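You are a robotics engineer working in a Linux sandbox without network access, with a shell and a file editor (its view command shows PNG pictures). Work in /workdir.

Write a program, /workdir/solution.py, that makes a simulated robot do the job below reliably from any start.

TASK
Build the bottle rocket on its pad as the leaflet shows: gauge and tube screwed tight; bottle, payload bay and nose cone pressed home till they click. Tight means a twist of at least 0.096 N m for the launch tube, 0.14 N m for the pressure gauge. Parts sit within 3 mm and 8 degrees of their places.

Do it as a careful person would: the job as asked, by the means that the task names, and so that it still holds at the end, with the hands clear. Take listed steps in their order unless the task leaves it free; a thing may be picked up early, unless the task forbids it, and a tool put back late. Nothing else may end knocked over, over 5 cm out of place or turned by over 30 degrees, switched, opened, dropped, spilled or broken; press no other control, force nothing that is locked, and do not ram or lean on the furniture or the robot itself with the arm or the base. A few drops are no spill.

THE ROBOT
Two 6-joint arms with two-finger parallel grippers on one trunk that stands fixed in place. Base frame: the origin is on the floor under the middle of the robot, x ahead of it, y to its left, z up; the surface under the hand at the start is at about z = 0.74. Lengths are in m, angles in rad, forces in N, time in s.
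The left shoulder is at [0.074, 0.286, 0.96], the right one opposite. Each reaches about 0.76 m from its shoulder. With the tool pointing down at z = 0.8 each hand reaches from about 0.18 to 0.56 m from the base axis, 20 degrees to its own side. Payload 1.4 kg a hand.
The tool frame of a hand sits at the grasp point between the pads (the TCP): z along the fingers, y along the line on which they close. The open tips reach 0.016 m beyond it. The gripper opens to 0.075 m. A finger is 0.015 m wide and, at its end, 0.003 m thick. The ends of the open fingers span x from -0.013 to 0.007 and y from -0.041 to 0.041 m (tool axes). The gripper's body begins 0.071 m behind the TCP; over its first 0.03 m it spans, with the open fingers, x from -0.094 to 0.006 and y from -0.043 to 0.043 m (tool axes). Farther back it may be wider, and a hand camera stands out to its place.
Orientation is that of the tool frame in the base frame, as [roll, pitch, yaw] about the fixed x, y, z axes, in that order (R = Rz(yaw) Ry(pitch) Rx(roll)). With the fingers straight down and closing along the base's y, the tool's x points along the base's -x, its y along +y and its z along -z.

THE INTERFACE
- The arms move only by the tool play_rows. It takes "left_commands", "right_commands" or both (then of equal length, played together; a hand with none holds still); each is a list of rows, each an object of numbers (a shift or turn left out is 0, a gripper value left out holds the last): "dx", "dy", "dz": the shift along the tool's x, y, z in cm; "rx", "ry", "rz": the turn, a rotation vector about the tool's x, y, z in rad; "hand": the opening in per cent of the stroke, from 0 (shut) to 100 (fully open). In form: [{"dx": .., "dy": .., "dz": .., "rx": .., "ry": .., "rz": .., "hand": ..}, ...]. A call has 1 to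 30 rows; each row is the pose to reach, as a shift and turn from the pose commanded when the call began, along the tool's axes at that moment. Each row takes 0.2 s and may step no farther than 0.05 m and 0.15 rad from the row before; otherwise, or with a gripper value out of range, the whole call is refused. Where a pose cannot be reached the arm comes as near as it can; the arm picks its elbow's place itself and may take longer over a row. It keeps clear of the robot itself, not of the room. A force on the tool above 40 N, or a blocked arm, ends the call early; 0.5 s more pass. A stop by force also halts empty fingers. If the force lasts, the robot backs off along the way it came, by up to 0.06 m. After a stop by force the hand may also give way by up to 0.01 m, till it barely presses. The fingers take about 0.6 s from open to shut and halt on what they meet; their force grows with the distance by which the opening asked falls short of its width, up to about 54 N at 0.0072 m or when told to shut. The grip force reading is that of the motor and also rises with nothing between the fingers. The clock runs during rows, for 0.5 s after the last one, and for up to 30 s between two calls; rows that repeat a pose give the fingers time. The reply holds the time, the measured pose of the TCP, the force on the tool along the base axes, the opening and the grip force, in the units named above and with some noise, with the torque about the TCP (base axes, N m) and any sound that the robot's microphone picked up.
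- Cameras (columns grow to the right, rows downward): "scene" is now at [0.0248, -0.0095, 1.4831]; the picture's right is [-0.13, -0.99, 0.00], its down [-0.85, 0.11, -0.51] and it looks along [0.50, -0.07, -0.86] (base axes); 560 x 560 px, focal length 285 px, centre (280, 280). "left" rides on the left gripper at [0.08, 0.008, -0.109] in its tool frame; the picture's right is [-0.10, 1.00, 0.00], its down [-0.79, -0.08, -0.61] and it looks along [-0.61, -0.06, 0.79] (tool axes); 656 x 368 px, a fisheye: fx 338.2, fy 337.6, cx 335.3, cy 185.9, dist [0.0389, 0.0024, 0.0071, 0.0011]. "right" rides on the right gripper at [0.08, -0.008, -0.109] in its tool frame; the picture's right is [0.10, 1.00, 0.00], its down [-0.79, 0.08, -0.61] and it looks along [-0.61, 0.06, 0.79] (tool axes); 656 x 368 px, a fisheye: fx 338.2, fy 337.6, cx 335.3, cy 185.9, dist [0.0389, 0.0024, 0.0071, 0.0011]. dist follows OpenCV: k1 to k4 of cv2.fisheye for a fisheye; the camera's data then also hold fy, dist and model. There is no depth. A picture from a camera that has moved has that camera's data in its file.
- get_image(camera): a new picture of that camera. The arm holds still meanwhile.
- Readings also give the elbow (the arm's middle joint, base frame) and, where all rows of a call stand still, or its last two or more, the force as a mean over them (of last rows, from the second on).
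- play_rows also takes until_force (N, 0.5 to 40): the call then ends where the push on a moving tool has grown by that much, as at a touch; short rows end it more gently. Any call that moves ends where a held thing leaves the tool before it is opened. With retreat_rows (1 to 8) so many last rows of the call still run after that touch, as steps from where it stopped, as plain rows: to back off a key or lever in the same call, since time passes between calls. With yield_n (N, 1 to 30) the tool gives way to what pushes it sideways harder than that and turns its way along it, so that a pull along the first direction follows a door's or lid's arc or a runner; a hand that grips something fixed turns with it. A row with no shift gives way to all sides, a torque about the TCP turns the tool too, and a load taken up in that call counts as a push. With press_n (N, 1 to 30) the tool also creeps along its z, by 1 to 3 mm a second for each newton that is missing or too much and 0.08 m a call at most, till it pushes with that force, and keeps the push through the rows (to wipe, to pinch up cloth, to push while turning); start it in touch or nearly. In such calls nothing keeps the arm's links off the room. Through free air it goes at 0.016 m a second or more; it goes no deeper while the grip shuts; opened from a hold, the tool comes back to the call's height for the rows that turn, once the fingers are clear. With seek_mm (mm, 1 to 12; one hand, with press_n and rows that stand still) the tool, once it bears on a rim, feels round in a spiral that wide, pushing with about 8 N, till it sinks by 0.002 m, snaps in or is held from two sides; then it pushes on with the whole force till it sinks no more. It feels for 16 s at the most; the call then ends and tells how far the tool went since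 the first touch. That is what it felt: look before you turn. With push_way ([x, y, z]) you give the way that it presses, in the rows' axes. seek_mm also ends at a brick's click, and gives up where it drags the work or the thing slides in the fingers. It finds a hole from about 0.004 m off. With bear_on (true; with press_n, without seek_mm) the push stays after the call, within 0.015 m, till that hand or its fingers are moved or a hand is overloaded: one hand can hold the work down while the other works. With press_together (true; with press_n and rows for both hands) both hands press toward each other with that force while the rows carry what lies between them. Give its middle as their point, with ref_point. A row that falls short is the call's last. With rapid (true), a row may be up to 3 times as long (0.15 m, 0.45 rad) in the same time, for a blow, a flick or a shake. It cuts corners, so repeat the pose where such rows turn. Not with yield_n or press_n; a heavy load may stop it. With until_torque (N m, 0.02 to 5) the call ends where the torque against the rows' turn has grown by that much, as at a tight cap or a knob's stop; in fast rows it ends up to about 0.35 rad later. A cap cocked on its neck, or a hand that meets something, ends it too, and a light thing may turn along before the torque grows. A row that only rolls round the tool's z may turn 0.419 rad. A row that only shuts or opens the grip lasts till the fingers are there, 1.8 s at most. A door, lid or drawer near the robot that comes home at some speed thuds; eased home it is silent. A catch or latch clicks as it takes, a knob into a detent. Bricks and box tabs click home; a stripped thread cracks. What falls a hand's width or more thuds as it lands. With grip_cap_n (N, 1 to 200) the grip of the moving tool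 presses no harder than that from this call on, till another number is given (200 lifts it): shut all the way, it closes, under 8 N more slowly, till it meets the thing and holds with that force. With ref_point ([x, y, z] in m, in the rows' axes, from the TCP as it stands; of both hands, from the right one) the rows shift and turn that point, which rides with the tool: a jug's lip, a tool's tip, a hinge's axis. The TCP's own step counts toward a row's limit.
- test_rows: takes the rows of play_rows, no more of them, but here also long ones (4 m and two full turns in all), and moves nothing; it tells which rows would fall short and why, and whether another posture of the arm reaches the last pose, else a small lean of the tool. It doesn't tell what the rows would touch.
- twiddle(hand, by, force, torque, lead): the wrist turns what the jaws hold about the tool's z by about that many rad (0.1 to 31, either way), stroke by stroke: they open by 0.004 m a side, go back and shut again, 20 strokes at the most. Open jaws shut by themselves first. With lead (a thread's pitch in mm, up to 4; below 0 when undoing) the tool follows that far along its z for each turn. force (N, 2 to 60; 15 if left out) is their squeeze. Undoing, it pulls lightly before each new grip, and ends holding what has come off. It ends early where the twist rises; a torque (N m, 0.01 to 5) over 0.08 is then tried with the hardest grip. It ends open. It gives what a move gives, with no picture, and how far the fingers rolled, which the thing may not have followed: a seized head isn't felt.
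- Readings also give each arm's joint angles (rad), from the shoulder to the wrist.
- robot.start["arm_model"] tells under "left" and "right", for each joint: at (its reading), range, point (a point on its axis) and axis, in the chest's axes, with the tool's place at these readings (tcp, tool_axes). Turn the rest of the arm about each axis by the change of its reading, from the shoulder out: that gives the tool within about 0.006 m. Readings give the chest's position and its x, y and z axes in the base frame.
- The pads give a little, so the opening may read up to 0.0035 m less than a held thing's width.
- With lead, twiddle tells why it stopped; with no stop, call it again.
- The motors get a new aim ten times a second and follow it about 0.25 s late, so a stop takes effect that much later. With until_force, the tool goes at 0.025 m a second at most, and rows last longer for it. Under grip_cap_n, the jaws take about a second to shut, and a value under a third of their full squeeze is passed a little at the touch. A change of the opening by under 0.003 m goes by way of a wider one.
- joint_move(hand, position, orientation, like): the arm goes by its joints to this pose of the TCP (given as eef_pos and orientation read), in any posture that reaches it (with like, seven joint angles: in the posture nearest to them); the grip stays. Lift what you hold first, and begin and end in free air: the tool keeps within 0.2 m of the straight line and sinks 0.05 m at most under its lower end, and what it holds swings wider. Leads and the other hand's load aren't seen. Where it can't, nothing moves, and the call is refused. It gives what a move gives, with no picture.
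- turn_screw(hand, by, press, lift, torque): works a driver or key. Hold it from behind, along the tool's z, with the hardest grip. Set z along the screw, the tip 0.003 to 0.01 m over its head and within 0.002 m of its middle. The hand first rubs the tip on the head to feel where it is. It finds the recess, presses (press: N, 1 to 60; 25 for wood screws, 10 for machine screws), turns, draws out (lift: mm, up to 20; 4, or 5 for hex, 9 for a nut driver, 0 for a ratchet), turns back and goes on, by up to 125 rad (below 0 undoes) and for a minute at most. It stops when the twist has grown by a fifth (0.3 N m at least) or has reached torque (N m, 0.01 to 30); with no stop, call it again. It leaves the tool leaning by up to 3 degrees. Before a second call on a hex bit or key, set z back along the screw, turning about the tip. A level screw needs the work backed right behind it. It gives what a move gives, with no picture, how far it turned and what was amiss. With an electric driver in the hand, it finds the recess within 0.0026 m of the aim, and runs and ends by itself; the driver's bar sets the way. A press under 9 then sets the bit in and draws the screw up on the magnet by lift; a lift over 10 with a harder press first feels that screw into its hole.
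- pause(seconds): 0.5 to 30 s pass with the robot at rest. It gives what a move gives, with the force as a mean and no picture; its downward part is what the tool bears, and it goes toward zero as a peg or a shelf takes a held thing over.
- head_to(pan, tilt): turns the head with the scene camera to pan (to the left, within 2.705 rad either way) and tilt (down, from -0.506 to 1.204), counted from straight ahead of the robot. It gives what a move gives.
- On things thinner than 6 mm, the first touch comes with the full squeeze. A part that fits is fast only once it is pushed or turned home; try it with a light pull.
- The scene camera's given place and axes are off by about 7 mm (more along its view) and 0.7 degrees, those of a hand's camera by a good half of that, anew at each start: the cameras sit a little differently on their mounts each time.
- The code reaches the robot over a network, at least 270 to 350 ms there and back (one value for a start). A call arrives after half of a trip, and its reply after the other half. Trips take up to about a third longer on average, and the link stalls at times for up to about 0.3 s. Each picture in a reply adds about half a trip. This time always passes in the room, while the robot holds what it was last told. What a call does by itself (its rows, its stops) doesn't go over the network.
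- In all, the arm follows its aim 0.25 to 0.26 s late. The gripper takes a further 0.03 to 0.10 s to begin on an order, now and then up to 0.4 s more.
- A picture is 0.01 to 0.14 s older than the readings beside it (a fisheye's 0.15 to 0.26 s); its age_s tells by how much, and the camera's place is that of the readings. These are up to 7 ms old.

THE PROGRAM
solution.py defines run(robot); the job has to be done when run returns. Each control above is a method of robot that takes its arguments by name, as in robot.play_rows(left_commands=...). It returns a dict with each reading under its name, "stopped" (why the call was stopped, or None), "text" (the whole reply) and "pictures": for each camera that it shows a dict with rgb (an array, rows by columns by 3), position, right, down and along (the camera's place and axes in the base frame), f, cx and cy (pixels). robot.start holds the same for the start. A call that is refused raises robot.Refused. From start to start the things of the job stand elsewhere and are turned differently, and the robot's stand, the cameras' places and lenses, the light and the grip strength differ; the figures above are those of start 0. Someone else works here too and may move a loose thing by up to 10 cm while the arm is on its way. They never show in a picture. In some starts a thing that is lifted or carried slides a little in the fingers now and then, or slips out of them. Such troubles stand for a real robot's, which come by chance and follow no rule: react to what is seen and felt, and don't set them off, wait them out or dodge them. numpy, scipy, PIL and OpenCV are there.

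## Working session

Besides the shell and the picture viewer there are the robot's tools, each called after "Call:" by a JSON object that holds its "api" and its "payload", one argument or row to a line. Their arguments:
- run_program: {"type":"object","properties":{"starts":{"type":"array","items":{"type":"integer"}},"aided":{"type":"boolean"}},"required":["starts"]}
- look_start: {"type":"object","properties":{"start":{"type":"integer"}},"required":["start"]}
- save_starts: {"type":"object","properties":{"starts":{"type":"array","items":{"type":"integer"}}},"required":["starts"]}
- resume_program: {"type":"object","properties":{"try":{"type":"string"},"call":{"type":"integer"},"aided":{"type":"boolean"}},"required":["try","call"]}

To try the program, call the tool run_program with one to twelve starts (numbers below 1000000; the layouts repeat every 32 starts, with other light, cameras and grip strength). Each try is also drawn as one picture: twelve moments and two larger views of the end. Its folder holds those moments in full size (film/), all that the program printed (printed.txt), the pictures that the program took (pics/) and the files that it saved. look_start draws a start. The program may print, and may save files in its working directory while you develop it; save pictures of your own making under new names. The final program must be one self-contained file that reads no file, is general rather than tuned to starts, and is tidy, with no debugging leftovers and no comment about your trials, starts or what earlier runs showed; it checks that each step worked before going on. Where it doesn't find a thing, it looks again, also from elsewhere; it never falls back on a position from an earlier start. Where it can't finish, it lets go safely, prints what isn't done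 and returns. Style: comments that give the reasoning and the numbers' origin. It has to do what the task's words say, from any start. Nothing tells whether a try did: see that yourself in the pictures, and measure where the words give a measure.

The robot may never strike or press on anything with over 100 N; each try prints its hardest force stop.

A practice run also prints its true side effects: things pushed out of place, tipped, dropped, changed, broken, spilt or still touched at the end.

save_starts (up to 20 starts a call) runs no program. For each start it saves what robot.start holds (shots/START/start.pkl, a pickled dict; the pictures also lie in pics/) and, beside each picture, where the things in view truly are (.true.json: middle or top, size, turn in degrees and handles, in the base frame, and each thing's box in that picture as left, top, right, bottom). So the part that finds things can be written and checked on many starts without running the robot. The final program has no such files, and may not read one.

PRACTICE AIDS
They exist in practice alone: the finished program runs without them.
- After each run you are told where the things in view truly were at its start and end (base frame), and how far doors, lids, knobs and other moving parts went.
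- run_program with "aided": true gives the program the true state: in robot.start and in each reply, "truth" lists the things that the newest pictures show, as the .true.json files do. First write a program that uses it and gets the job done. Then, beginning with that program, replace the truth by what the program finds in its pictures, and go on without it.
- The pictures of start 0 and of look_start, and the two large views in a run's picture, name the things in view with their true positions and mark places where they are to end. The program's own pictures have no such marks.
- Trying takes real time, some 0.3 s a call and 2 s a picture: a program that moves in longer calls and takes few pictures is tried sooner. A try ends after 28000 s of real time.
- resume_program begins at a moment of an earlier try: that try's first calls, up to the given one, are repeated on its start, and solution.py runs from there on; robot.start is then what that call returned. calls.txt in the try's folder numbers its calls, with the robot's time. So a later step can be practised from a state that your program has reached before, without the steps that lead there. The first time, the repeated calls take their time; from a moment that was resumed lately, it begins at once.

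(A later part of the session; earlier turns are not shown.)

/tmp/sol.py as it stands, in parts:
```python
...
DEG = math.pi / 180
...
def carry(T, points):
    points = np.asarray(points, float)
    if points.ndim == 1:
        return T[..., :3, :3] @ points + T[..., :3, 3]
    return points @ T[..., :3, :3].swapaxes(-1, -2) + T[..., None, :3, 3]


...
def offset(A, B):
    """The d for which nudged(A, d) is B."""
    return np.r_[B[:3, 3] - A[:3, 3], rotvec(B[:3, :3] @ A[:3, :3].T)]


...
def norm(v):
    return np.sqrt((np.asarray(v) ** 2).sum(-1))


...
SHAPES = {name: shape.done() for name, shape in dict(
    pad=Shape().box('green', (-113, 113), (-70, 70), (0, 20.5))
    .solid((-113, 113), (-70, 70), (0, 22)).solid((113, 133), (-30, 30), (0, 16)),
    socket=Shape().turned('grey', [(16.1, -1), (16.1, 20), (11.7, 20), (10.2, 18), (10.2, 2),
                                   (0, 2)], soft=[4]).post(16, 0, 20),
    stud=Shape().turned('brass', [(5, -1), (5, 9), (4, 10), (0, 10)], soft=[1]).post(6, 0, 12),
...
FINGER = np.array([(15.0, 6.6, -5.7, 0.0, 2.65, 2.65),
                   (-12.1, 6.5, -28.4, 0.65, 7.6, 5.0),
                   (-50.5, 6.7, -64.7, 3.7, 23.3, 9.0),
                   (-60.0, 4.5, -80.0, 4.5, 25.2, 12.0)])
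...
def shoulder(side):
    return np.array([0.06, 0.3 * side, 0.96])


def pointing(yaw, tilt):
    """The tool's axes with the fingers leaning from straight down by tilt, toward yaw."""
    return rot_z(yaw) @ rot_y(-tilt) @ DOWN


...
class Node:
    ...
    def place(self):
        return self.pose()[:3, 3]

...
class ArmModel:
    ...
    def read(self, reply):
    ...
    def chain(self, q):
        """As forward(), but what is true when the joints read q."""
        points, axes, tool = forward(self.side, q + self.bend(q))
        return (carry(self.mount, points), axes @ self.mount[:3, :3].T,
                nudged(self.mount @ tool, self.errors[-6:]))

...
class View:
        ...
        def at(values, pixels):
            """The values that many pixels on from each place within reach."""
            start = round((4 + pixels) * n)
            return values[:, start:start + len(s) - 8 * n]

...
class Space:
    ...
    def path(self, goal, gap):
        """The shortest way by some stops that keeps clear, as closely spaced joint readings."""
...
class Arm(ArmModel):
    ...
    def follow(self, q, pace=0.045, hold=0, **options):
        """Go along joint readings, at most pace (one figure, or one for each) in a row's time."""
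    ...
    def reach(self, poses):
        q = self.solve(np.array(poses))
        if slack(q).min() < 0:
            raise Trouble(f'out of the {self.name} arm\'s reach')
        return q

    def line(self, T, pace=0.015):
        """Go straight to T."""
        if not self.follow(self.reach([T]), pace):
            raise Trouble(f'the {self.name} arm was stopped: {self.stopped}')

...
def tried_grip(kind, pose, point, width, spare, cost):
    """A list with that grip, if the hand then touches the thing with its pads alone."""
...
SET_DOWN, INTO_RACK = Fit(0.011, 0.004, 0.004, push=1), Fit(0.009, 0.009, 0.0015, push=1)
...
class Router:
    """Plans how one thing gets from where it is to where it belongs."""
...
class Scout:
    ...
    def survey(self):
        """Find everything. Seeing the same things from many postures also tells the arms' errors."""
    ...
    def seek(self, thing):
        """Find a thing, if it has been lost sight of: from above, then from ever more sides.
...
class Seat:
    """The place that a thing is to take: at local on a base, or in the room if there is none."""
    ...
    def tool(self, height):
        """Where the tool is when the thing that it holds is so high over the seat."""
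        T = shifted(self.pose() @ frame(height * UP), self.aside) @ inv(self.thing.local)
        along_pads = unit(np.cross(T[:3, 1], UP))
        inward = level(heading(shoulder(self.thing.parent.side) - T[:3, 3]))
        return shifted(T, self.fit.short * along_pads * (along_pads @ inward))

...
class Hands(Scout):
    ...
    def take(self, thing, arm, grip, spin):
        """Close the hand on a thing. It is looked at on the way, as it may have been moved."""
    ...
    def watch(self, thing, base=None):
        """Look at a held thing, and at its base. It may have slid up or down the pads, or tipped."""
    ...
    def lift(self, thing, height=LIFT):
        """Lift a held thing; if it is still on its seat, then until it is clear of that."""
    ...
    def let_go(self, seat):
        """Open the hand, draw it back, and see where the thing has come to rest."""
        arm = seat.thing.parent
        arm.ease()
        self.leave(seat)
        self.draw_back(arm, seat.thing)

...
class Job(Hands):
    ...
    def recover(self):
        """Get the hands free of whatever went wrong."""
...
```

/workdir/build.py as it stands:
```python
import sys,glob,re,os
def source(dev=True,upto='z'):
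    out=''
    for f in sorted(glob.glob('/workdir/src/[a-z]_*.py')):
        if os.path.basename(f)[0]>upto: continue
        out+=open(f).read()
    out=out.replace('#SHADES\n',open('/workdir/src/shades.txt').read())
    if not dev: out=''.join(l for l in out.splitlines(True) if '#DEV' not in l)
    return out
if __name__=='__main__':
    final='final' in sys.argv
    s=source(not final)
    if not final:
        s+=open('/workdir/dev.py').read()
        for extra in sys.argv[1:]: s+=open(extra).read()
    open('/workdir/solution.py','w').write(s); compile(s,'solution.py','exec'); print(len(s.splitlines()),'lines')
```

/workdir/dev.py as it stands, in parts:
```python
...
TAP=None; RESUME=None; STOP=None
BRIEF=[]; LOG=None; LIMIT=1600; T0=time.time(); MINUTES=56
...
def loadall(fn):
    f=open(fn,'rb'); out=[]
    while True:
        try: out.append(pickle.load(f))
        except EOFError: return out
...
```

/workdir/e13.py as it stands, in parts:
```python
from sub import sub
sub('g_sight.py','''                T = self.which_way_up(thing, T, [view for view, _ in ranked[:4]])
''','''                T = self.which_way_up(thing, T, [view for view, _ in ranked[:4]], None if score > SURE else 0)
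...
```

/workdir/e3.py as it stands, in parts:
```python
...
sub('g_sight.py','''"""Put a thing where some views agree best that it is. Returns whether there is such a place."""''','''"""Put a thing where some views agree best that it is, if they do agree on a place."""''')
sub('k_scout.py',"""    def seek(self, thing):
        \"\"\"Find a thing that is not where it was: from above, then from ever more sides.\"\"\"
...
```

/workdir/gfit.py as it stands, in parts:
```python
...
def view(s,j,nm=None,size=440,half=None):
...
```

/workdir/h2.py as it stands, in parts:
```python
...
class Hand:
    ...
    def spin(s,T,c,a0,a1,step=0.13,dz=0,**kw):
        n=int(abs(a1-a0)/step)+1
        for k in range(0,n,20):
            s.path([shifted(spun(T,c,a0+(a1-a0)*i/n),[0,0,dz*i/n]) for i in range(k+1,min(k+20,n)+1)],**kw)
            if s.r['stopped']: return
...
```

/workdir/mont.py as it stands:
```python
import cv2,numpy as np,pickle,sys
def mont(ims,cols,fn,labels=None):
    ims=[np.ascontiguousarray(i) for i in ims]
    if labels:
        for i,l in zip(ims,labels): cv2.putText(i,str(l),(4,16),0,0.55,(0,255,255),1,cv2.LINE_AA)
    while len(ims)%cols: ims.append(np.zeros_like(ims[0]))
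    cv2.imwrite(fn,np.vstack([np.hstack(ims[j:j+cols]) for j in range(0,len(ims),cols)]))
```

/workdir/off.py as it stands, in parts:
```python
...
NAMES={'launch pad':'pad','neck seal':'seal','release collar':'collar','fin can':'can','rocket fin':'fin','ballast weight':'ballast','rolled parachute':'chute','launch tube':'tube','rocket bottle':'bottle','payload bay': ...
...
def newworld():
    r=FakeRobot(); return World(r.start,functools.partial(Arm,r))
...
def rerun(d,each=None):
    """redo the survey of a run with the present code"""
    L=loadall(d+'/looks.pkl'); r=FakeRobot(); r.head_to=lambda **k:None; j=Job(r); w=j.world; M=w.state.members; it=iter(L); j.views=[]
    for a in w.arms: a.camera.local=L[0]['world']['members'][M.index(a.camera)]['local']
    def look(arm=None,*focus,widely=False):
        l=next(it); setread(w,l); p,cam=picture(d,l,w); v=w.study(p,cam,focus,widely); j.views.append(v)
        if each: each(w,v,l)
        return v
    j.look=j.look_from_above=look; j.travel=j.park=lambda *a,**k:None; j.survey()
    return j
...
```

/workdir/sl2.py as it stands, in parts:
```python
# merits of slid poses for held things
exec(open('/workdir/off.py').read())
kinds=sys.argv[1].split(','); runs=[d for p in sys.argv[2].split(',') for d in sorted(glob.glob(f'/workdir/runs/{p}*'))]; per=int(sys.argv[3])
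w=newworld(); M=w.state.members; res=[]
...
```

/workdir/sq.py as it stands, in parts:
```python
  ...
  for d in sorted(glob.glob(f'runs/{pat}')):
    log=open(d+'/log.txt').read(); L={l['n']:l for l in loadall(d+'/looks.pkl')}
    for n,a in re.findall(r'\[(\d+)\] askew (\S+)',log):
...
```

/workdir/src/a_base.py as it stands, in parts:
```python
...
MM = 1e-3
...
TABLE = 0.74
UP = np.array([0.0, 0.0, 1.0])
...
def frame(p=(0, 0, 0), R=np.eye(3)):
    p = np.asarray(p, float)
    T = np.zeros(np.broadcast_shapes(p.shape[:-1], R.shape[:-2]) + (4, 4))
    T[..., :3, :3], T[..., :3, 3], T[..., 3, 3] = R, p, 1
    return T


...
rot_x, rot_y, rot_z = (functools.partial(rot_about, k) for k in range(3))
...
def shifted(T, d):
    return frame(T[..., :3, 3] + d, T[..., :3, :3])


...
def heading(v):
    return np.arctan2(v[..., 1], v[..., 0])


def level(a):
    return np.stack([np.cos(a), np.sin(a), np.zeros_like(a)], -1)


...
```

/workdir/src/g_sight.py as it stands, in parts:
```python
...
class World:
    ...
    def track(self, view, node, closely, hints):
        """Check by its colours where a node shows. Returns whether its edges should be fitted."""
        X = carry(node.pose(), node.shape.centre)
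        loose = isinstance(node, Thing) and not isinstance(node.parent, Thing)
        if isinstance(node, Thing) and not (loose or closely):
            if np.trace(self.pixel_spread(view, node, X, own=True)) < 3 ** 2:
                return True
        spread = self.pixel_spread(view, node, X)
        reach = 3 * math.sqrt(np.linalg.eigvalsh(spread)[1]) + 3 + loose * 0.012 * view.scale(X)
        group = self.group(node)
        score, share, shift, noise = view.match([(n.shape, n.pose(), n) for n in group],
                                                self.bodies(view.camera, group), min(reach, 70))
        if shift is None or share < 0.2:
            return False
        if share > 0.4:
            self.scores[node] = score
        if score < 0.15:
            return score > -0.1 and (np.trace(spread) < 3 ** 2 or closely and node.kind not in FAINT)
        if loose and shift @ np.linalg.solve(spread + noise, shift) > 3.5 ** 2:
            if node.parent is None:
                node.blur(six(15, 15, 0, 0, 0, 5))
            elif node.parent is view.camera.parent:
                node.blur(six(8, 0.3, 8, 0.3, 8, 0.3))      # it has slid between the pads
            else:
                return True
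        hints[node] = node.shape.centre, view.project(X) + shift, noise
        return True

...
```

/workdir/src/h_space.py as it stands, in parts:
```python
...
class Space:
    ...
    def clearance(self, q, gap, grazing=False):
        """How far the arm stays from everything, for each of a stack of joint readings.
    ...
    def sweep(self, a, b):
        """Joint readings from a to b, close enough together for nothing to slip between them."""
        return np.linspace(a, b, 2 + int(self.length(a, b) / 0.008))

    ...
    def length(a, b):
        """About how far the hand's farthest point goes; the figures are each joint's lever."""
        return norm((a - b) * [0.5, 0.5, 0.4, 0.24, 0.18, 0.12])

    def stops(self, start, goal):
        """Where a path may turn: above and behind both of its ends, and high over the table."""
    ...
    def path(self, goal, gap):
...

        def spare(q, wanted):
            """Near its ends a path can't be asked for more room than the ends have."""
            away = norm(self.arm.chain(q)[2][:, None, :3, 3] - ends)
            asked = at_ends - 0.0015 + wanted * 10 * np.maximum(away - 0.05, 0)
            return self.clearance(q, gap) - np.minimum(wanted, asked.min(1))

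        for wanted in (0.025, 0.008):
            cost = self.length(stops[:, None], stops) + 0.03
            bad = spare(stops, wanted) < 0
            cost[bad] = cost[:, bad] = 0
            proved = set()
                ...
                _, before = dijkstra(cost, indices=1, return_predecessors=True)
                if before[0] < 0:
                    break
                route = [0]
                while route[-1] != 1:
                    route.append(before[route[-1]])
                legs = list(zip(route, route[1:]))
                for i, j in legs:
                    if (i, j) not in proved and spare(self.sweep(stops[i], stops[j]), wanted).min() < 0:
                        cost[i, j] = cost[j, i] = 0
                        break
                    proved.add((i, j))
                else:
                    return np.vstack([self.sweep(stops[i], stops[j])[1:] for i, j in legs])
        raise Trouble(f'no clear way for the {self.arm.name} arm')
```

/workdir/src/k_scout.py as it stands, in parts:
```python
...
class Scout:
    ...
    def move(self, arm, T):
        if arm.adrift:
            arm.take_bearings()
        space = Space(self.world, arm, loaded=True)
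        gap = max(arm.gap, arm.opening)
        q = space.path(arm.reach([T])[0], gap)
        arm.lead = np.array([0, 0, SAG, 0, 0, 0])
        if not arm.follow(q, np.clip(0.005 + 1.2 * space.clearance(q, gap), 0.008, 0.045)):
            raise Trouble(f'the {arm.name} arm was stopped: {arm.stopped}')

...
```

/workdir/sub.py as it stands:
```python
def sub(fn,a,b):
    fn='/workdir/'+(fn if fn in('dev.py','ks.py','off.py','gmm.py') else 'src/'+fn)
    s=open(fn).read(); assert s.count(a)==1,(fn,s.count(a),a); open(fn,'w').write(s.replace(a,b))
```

```bash
cd /workdir && cat > sh.py <<'E'
# where the seal sits in the fingers, look by look
exec(open('/workdir/off.py').read())
w=newworld(); M=w.state.members; A=[M.index(a) for a in w.arms]; S=M.index(w.parts['seal'])
for d in [d for p in sys.argv[1].split(',') for d in sorted(glob.glob(f'/workdir/runs/{p}*'))]:
    L=loadall(d+'/looks.pkl'); log=open(d+'/log.txt').read(); line=''; bias=None
    for l,nx in zip(L,L[1:]):
        e=l['world']['members'][S]; c=[x for x in l['truth'] or [] if NAMES.get(x['name'])=='seal']
        if e['parent'] in A and S in l['focus']:
            if M[l['camera']].parent is not M[e['parent']]: continue
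            f=nx['world']['members'][S]; T=l['world']['members'][e['parent']]['tool']
            if not line: line=f"{os.path.basename(d)[:3]}_{d.split('start')[1]} {l['n']} tilt {math.degrees(math.acos(-T[2,2])):.0f} gap {l['world']['members'][e['parent']]['gap']*1e3:.1f} shut {(carry(e['local'],SHAPES['seal'].centre)*1e3)[[0,2]]} >"
            line+=f" {(carry(f['local'],SHAPES['seal'].centre)*1e3)[[0,2]]}" if f['parent']==e['parent'] else ' GONE'
        elif line and e['parent'] not in A: print(line); line=''
    if line: print(line)
E
export OMP_NUM_THREADS=1 OPENBLAS_NUM_THREADS=1; python3 sh.py 057,058; ls runs | cut -c1-3 | uniq -c | tr '\n' ' '
```

```text
057_128 265 tilt 29 gap 31.5 shut [ 3.5 13.7] > [ 3.5 14.2] [ 3.4 14.6] [ 3.2 14.8] [ 3.  15.3]
057_129 270 tilt 30 gap 30.9 shut [ 5.  14.3] > [ 6.5 15.8] [ 6.2 21.7] [ 5.9 22.2] [ 7.9 18.6]
057_129 316 tilt 13 gap 30.9 shut [-1.6  3.3] > [-1.3  3.9] [-1.4  4.2] [-1.5  4.5] [-1.6  4.8] [-4.4  9.5] [-3.6  8.6] [-3.7  8.8] [-3.7  8.9]
057_129 381 tilt 12 gap 31.5 shut [-0.3  1.8] > [0.3 2.5] [0.1 2.8] [0.1 3. ] [-0.1  3.2]
057_129 429 tilt 9 gap 30.3 shut [ 2.3 11.7] > GONE
057_131 270 tilt 39 gap 30.8 shut [ 3.2 14.2] > [ 3.5 20. ] GONE
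057_131 296 tilt 29 gap 30.9 shut [ 5.1 14. ] > [ 5.7 14.9] [ 5.5 15.2] [ 5.4 15.4] [ 5.8 14.7]
057_132 235 tilt 39 gap 31.2 shut [ 3.4 14. ] > [ 4.5 15. ] [ 4.9 20.1] [ 4.9 20.1]
057_132 262 tilt 30 gap 30.5 shut [ 6.9 12.7] > [ 6.9 13.3] [ 6.8 13.6] [ 6.6 13.9] [ 7.  13.2]
057_133 288 tilt 29 gap 31.2 shut [ 2.5 14.9] > [ 4.2 16.4] [ 4.8 17.3] [ 4.9 18. ] [ 4.6 19. ]
057_134 260 tilt 29 gap 30.9 shut [ 3.1 14. ] > [ 3.8 14.8] [ 3.7 15.1] [ 3.6 15.4] [ 3.7 15.1]
057_136 236 tilt 39 gap 31.5 shut [ 4.8 14.3] > [ 4.6 14.4] [ 4.5 14.7] [ 4.4 14.8] [ 4.6 14.4]
057_137 406 tilt 39 gap 31.0 shut [ 3.5 13. ] > [ 4.1 13.6] [ 4.1 13.6] [ 4.1 13.5] [ 3.8 14.1]
057_137 453 tilt 51 gap 32.2 shut [0.2 2.8] > [5.6 9. ] GONE
057_137 481 tilt 59 gap 32.4 shut [-3.4  2.9] > [-2.4  5.3] GONE
057_148 271 tilt 39 gap 31.3 shut [ 4.7 14.6] > [ 6.7 17.4] GONE
057_148 304 tilt 39 gap 31.3 shut [ 4.5 14.5] > [ 4.8 14.8] [ 4.4 20.7] [ 3.7 21.7] [ 6.4 17.4]
057_155 266 tilt 39 gap 31.0 shut [ 3.7 14. ] > [ 5. 15.] [ 5.2 15.2] [ 5.2 15.3] [ 5.4 15. ]
057_156 299 tilt 39 gap 31.3 shut [ 5.3 14. ] > [ 7.1 14.8] [ 9.4 17.6] [ 9.5 18.3] [ 9.7 17.8]
057_156 336 tilt 10 gap 31.5 shut [0.5 4. ] > [1.2 4.6] [1.1 5. ] [1.  5.3] [0.8 5.7]
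057_156 388 tilt 38 gap 31.1 shut [-0.5  2.3] > [-0.5  2.5] [-0.7  2.8] [-1.   3.1] [-1.6  3.9]
057_156 439 tilt 1 gap 30.9 shut [0.1 0.8] > GONE
057_156 479 tilt 26 gap 30.9 shut [0.9 2.3] > [0.4 2.5] [-2.   9.5] [-2.1 10.2] [-2.5 11.3]
057_157 267 tilt 43 gap 31.3 shut [ 7.5 13.4] > [ 7.3 13.2] [ 7.4 13.3] [ 7.4 13.3] [ 6.5 15. ] [21.2 23.5]
057_157 333 tilt 6 gap 31.3 shut [-1.9  1.6] > GONE
057_157 355 tilt 26 gap 31.3 shut [-0.3  2.4] > [0.8 3.8] [0.8 4.3] [0.6 4.7] [-1.3  8. ]
057_157 403 tilt 37 gap 31.3 shut [ 1.1 11.7] > [ 2.1 12.3] [ 2.4 12.3] [ 2.5 12.2] [ 1.7 13.6]
057_157 452 tilt 60 gap 30.6 shut [1.2 2.7] > [5.5 7.4] [5.8 8.3] [6.4 8.5] [6.5 8.4] [7.2 7.4]
058_160 140 tilt 30 gap 31.0 shut [ 4.  13.5] > [ 4.8 14.4] [ 4.7 14.6] [ 4.7 14.7] [ 4.6 14.9]
058_160 186 tilt 35 gap 31.5 shut [1.7 2.6] > [2.9 3.5] [3.  3.6] [3.1 3.7] [3. 4.]
058_161 137 tilt 30 gap 30.8 shut [ 3.2 14.5] > [ 3.8 15.2] [ 4.4 16. ] [ 4.8 16.8] [ 4.8 17.2]
058_162 127 tilt 29 gap 30.6 shut [ 1.5 14.7] > [ 2.1 15.4] [ 2.1 15.5] [ 2.  15.6] [ 2.  15.6]
058_163 165 tilt 39 gap 30.9 shut [ 3.5 13.3] > GONE
058_163 193 tilt 39 gap 31.5 shut [ 3.  13.6] > [ 3.2 13.9] [ 3.5 14.4] [ 5.5 19. ] [ 6.  18.3]
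058_163 239 tilt 59 gap 30.3 shut [ 3.8 13.8] > [ 3.5 13.6] [ 3.4 13.5] [ 3.3 13.5] [ 3.2 13.8]
058_165 131 tilt 30 gap 31.4 shut [ 2.9 14.7] > GONE
058_165 165 tilt 30 gap 31.4 shut [ 2.5 15.5] > [ 3.2 16.3] GONE
058_165 195 tilt 45 gap 31.4 shut [ 6.2 13.8] > [ 6.3 14.1] [ 6.4 14.4] [ 6.7 14.9] [ 7.4 13.9]
058_165 239 tilt 14 gap 31.4 shut [-1.1  0.6] > [-0.3  1.6] [-0.3  2.1] [-0.3  2.6] [-0.4  2.9]
058_167 132 tilt 49 gap 31.4 shut [ 6.6 15. ] > [ 6.6 15.1] [ 6.8 15.3] [ 6.8 15.5] [ 6.9 15.3] [ 7.  15.2]
058_167 185 tilt 28 gap 30.4 shut [ 7.8 16.9] > [ 7.7 17.1] [ 7.6 17.3] [ 7.5 17.4] [ 7.8 16.9]
058_169 178 tilt 40 gap 31.6 shut [ 4.4 13.9] > [ 4.8 14.4] [ 5.6 15.3] [ 5.9 15.7] [ 5.8 16.1] [ 5.8 16.1]
058_169 223 tilt 72 gap 30.8 shut [-0.7  3.1] > GONE
058_169 258 tilt 72 gap 31.2 shut [0.2 3.1] > [2.2 5.1] [2.8 4.5] [3.2 4. ] [3.4 3.6] [3.2 3.4] [3.1 3.2] [3.  3.2] [3.  3.2]
058_169 367 tilt 35 gap 31.2 shut [2.1 9.4] > [ 3.8 11.4] GONE
058_169 428 tilt 29 gap 31.6 shut [1.1 1.4] > [7.7 5.2] GONE
058_171 134 tilt 39 gap 31.4 shut [ 4.6 13.4] > [ 4.9 13.9] [ 4.8 14.1] [ 4.8 14.2] [ 5.2 13.4]
058_180 161 tilt 40 gap 31.5 shut [ 4.  14.8] > [ 5.1 15.3] [ 5.4 15.6] [ 5.5 15.8] [ 6.4 14.3]
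058_180 244 tilt 30 gap 31.0 shut [-0.8  1.8] > [0.2 2.8] [0.3 2.9] [0.3 3. ] [-0.2  3.8]
058_187 134 tilt 39 gap 30.9 shut [ 4.6 14.6] > [ 6.1 15.7] GONE
058_187 166 tilt 30 gap 31.3 shut [ 4.8 14.8] > GONE
058_187 197 tilt 30 gap 30.6 shut [ 6.7 14.3] > [ 6.7 14.5] [ 6.7 14.6] [ 6.6 14.6] [ 6.9 14.1]
      1 002       1 004       1 005       1 006       2 007       1 008       1 009       1 010       1 011       1 012       1 013       1 014       1 015       1 016       1 017       1 018       1 019       1 020       1 021       2 022       3 023      10 024       1 025       1 026       2 027       4 028       5 029       5 030       4 031       8 032      12 033      12 034       1 035       1 036       1 037      12 038       1 039       1 040       1 041       1 042       1 043       1 044       1 045       1 046       1 047       1 048       1 049       1 050       1 051       1 052       1 053       1 054       1 055       1 056      12 057      12 058 
```

```bash
cd /workdir && cat > sh2.py <<'E'
exec(open('/workdir/off.py').read())
w=newworld(); M=w.state.members; A=[M.index(a) for a in w.arms]; tot={}
for d in [d for p in sys.argv[1].split(',') for d in sorted(glob.glob(f'/workdir/runs/{p}*'))]:
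    L=loadall(d+'/looks.pkl'); count={}
    for l,nx in zip(L,L[1:]):
        for S,e in enumerate(l['world']['members']):
            if 'kind' not in e: continue
            if e['parent'] not in A: count[S]=0; continue
            if S not in l['focus']: continue
            count[S]=count.get(S,0)+1; k=e['kind']
            if count[S]>3: continue
            tot[k]=tot.get(k,0)+(count[S]==1)
            f=nx['world']['members'][S]; c=SHAPES[k].centre; g=l['grip']['point']
            if f['parent']!=e['parent']:
                if not f['found']: print(os.path.basename(d),l['n'],k,'GONE')
                continue
            j=(carry(f['local'],g)-carry(e['local'],g))*1e3; turn=norm(offset(e['local'],f['local'])[3:])/DEG
            if (norm(j)>3.3 or turn>7) and k!='seal': print(os.path.basename(d),l['n'],k,count[S],j,'turn %.0f'%turn)
print(tot)
E
export OMP_NUM_THREADS=1 OPENBLAS_NUM_THREADS=1; python3 sh2.py 038,057,058 | grep -v 057_start137; grep -c 'no longer between' runs/038*/log.txt | tr '\n' ' '; grep -h 'no longer between' runs/0[35]*/log.txt | awk '{print $4}' | sort | uniq -c
```

```text
038_start111 480 can GONE
038_start111 1016 bottle 1 [ 0.9  1.  -4.7] turn 1
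038_start113 419 seal GONE
038_start114 257 seal GONE
038_start114 679 bottle 2 [ 1.7 -0.2  6.8] turn 2
038_start119 305 seal GONE
038_start121 741 bay 1 [3.7 0.  3.5] turn 0
038_start122 779 ballast 3 [ 8.4 -0.1  3.5] turn 1
038_start126 277 seal GONE
038_start127 182 tube 1 [10.5  0.3  9.5] turn 1
057_start131 272 seal GONE
057_start133 44 gauge 2 [ 9.8  0.  13.1] turn 1
057_start136 293 collar GONE
057_start148 273 seal GONE
058_start163 165 seal GONE
058_start165 131 seal GONE
058_start165 167 seal GONE
058_start177 40 tube 1 [ 9.6  0.2 11.6] turn 0
058_start187 136 seal GONE
058_start187 166 seal GONE
{'gauge': 24, 'tube': 37, 'bottle': 24, 'seal': 74, 'collar': 28, 'can': 23, 'fin': 91, 'bay': 22, 'ballast': 21, 'chute': 20, 'nose': 19}
runs/038_start109/log.txt:0 runs/038_start110/log.txt:0 runs/038_start111/log.txt:0 runs/038_start112/log.txt:0 runs/038_start113/log.txt:1 runs/038_start114/log.txt:1 runs/038_start119/log.txt:1 runs/038_start120/log.txt:0 runs/038_start121/log.txt:0 runs/038_start122/log.txt:0 runs/038_start126/log.txt:1 runs/038_start127/log.txt:0       1 bay
      2 collar
      1 gauge
     27 seal
```

```bash
cd /workdir && export OMP_NUM_THREADS=1 OPENBLAS_NUM_THREADS=1; python3 - <<'E'
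from sub import sub
sub('g_sight.py','''            elif node.parent is view.camera.parent:
''','''            elif node.parent is view.camera.parent and node.kind != 'tube':
''')
sub('h_space.py','''        def spare(q, wanted):
            """Near its ends a path can't be asked for more room than the ends have."""
            away = norm(self.arm.chain(q)[2][:, None, :3, 3] - ends)
            asked = at_ends - 0.0015 + wanted * 10 * np.maximum(away - 0.05, 0)
            return self.clearance(q, gap) - np.minimum(wanted, asked.min(1))

        for wanted in (0.025, 0.008):
            cost = self.length(stops[:, None], stops) + 0.03
            bad = spare(stops, wanted) < 0
''','''        def spare(q):
            """Near its ends a path can't be asked for more room than the ends have."""
            away = norm(self.arm.chain(q)[2][:, None, :3, 3] - ends)
            asked = at_ends - 0.0015 + wanted * np.maximum(away - near, 0) / (near + 0.05)
            return self.clearance(q, gap) - np.minimum(wanted, asked.min(1))

        # The moving hand dips by a centimetre or more, so the best way leaves and arrives steeply.
        for wanted, near in (0.03, 0.005), (0.025, 0.05), (0.008, 0.05):
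            cost = self.length(stops[:, None], stops) + 0.03
            bad = spare(stops) < 0
''')
sub('h_space.py','spare(self.sweep(stops[i], stops[j]), wanted).min()','spare(self.sweep(stops[i], stops[j])).min()')
sub('h_space.py','''                else:
                    return np.vstack([self.sweep''','''                else:
                    self.tier = wanted #DEV
                    return np.vstack([self.sweep''')
sub('k_scout.py','''        if not arm.follow(q, np.clip(0.005 + 1.2 * space.clearance(q, gap), 0.008, 0.045)):''','''        room = minimum_filter1d(space.clearance(q, gap), 9)     # so that it slows down in good time
        if not arm.follow(q, np.clip(0.005 + 1.2 * room, 0.008, 0.045)):''')
E
head -30 src/a_base.py; cat ks.py | head -60
```

```text
import contextlib
import dataclasses
import functools
import itertools
import math
import operator
from dataclasses import dataclass

import cv2
import numpy as np
from scipy.sparse.csgraph import dijkstra
from scipy.spatial import ConvexHull
from scipy.spatial.distance import cdist
from scipy.spatial.transform import Rotation

MM = 1e-3
DEG = math.pi / 180
TURN = 2 * math.pi
TABLE = 0.74
UP = np.array([0.0, 0.0, 1.0])


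class Trouble(Exception):
    """A step did not go as planned; it may be tried again."""


# ---------------------------------------------------------------------------
# Rigid motions, as 4 x 4 matrices (most helpers take stacks of them too)
# ---------------------------------------------------------------------------

# kinematic dry run of the job's logic on surveyed worlds
exec(open('/workdir/off.py').read())
LOG=[]
def note(*a): LOG.append(' '.join(map(str,a)))
def mark(j): pass
def done(*a): return False
def one(i):
    LOG.clear(); j=Job(FakeRobot()); w=j.world; restore(w,pickle.load(open(f'/workdir/worlds/{i}.pkl','rb'))); st=dict(calls=0,rows=0,looks=0,turn={})
    for a in w.arms: a.correct(0); a.command=a.reading
    def play(a,commands,**o):
        a.parked=False; st['calls']+=1; st['rows']+=len(commands); T=commands[-1]; a.command=T
        a.read({f'{a.name}_eef_pos':T[:3,3]-SAG*UP,f'{a.name}_orientation':Rotation.from_matrix(T[:3,:3]).as_euler('xyz'),f'{a.name}_finger_gap':a.opening or st['width'],f'{a.name}_wrist_force':np.zeros(3),f'{a.name}_moment':np.zeros(3)})
        a.heard='snap'; return True
    Arm.play=play
    def shut(t,a,g,s): st['width']=g.width; Hands.shut(j,t,a,g,s)
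    def look(*a,**k): st['looks']+=1
    def stroke(seat,angle):
        t=seat.thing
        if st['turn'].get(t,0)>dict(gauge=19,tube=13)[t.kind]: return 0,True
        went,_=Job.stroke(j,seat,angle); st['turn'][t]=st['turn'].get(t,0)-went; st[t.kind]=st.get(t.kind,0)+1; return went,False
    def confirm(seat,*a,**k): t,l=seat.thing,seat.local; t.local=spun(l,heading((inv(l)@t.local)[:3,0])); t.built=True
    def seek(t):
        if not t.found: t.found=True; t.local=shifted(t.local,-.06*level(heading(t.place()-shoulder(1))))
    j.seek=seek; j.click_home=lambda s:True; Arm.press=lambda *a:None; j.shut=shut; j.look=look; j.survey=lambda:None; j.stroke=stroke; j.confirm=confirm; w.poll=lambda *a:(0,); w.anchor=lambda *a:0; t0=time.time(); end='ok'
    try: j.work()
    except Exception as e:
        import traceback; end=repr(e) if isinstance(e,Trouble) else traceback.format_exc()[-330:]
    L=[l for l in LOG if l.startswith(('TROUBLE','turn can','===','leg','helper') if V else ('TROUBLE','turn can')) or l.startswith('leg') and 'goal' not in l]
    L=[l for k,l in enumerate(L) if l not in L[max(k-1,0):k] or l.startswith('turn')]
    st.pop('turn'); st.pop('width',0)
    return f'{i} {end} {st} {time.time()-t0:.0f}s | '+'; '.join(L).replace('turn can','tc')
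V='-v' in sys.argv
if __name__=='__main__':
    from multiprocessing import Pool
    ids=[int(a) for a in sys.argv[1:] if a!='-v'] or sorted(int(f[:-4]) for f in os.listdir('worlds'))
    with Pool(int(os.environ.get('NP',2))) as P:
        for s in P.imap(one,ids): print(s[:2200],flush=True)
```

```bash
cd /workdir && export OMP_NUM_THREADS=1 OPENBLAS_NUM_THREADS=1; python3 - <<'E'
from sub import sub
sub('a_base.py','from scipy.sparse.csgraph','from scipy.ndimage import minimum_filter1d\nfrom scipy.sparse.csgraph')
E
cat > x_grip.py <<'E'
LIMIT=215; MINUTES=11
def STOP(job):
    k=int(abs(TAP.start['left_eef_pos'][0]*1e4)+abs(TAP.start['right_eef_pos'][1]*1e4))
    job.survey(); w=job.world; seal=job.parts['seal']; BRIEF.clear()
    tips=np.array([(x,0,FINGER[0,0]) for x in FINGER[0,1:3]])*MM; point=np.array([0,0,.004])
    for trial in range(12):
        xw=(2.3,6.0,4.3,7.7)[(k+trial)%4]; want=(30,40)[(k//4+trial//4)%2]
        try:
            job.seek(seal); r=Router(w,seal); r.grips=[]; tilts=(20,30,40,50,60)
            for tilt in tilts:
                pose=frame(point,pointing(0,tilt*DEG))@frame(-np.array([xw,0,12])*MM); pose[2,3]+=max(0,.0005-carry(pose,tips)[:,2].min())
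                r.grips+=tried_grip('seal',pose,point,33,16,abs(tilt-want)/3)
            s=r.source(); c=s.cost+[g.cost for g in r.grips]; i,j=np.unravel_index(c.argmin(),c.shape)
            if c[i,j]==np.inf: BRIEF.append('0 none'); break
            arm,grip=job.arms[i],r.grips[j]; home=seal.pose()
            job.take(seal,arm,grip,s.spin[i,j]); at=lambda:'(%.1f,%.1f)'%tuple(carry(seal.local,seal.shape.centre)[[0,2]]*1e3)
            BRIEF.append(f'{TAP.n} x{xw} t{tilts[j]} {at()}'); place=seal.pose()
            job.lift(seal); T=arm.tool; inw=level(heading(shoulder(arm.side)-T[:3,3]))
            for _ in range(2):
                arm.follow(arm.reach([shifted(T,.025*UP+.02*inw),shifted(T,.005*UP)]*2),0.025,hold=5); job.watch(seal)
            BRIEF[-1]+='>'+at()
            seat=Seat(seal,None,frame([*place[:2,3],TABLE],rot_z(heading(seal.pose()[:3,0]))),SET_DOWN)
            arm.line(seat.tool(0.004)); arm.line(seat.tool(-0.002)); job.let_go(seat)
        except Trouble as e:
            BRIEF[-1:]=[(BRIEF or [''])[-1]+' !'+str(e)[8:25]]
            with contextlib.suppress(Trouble): job.recover()
    raise Enough
E
python3 build.py x_grip.py && python3 -c "import solution"
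```

```text
3064 lines
```

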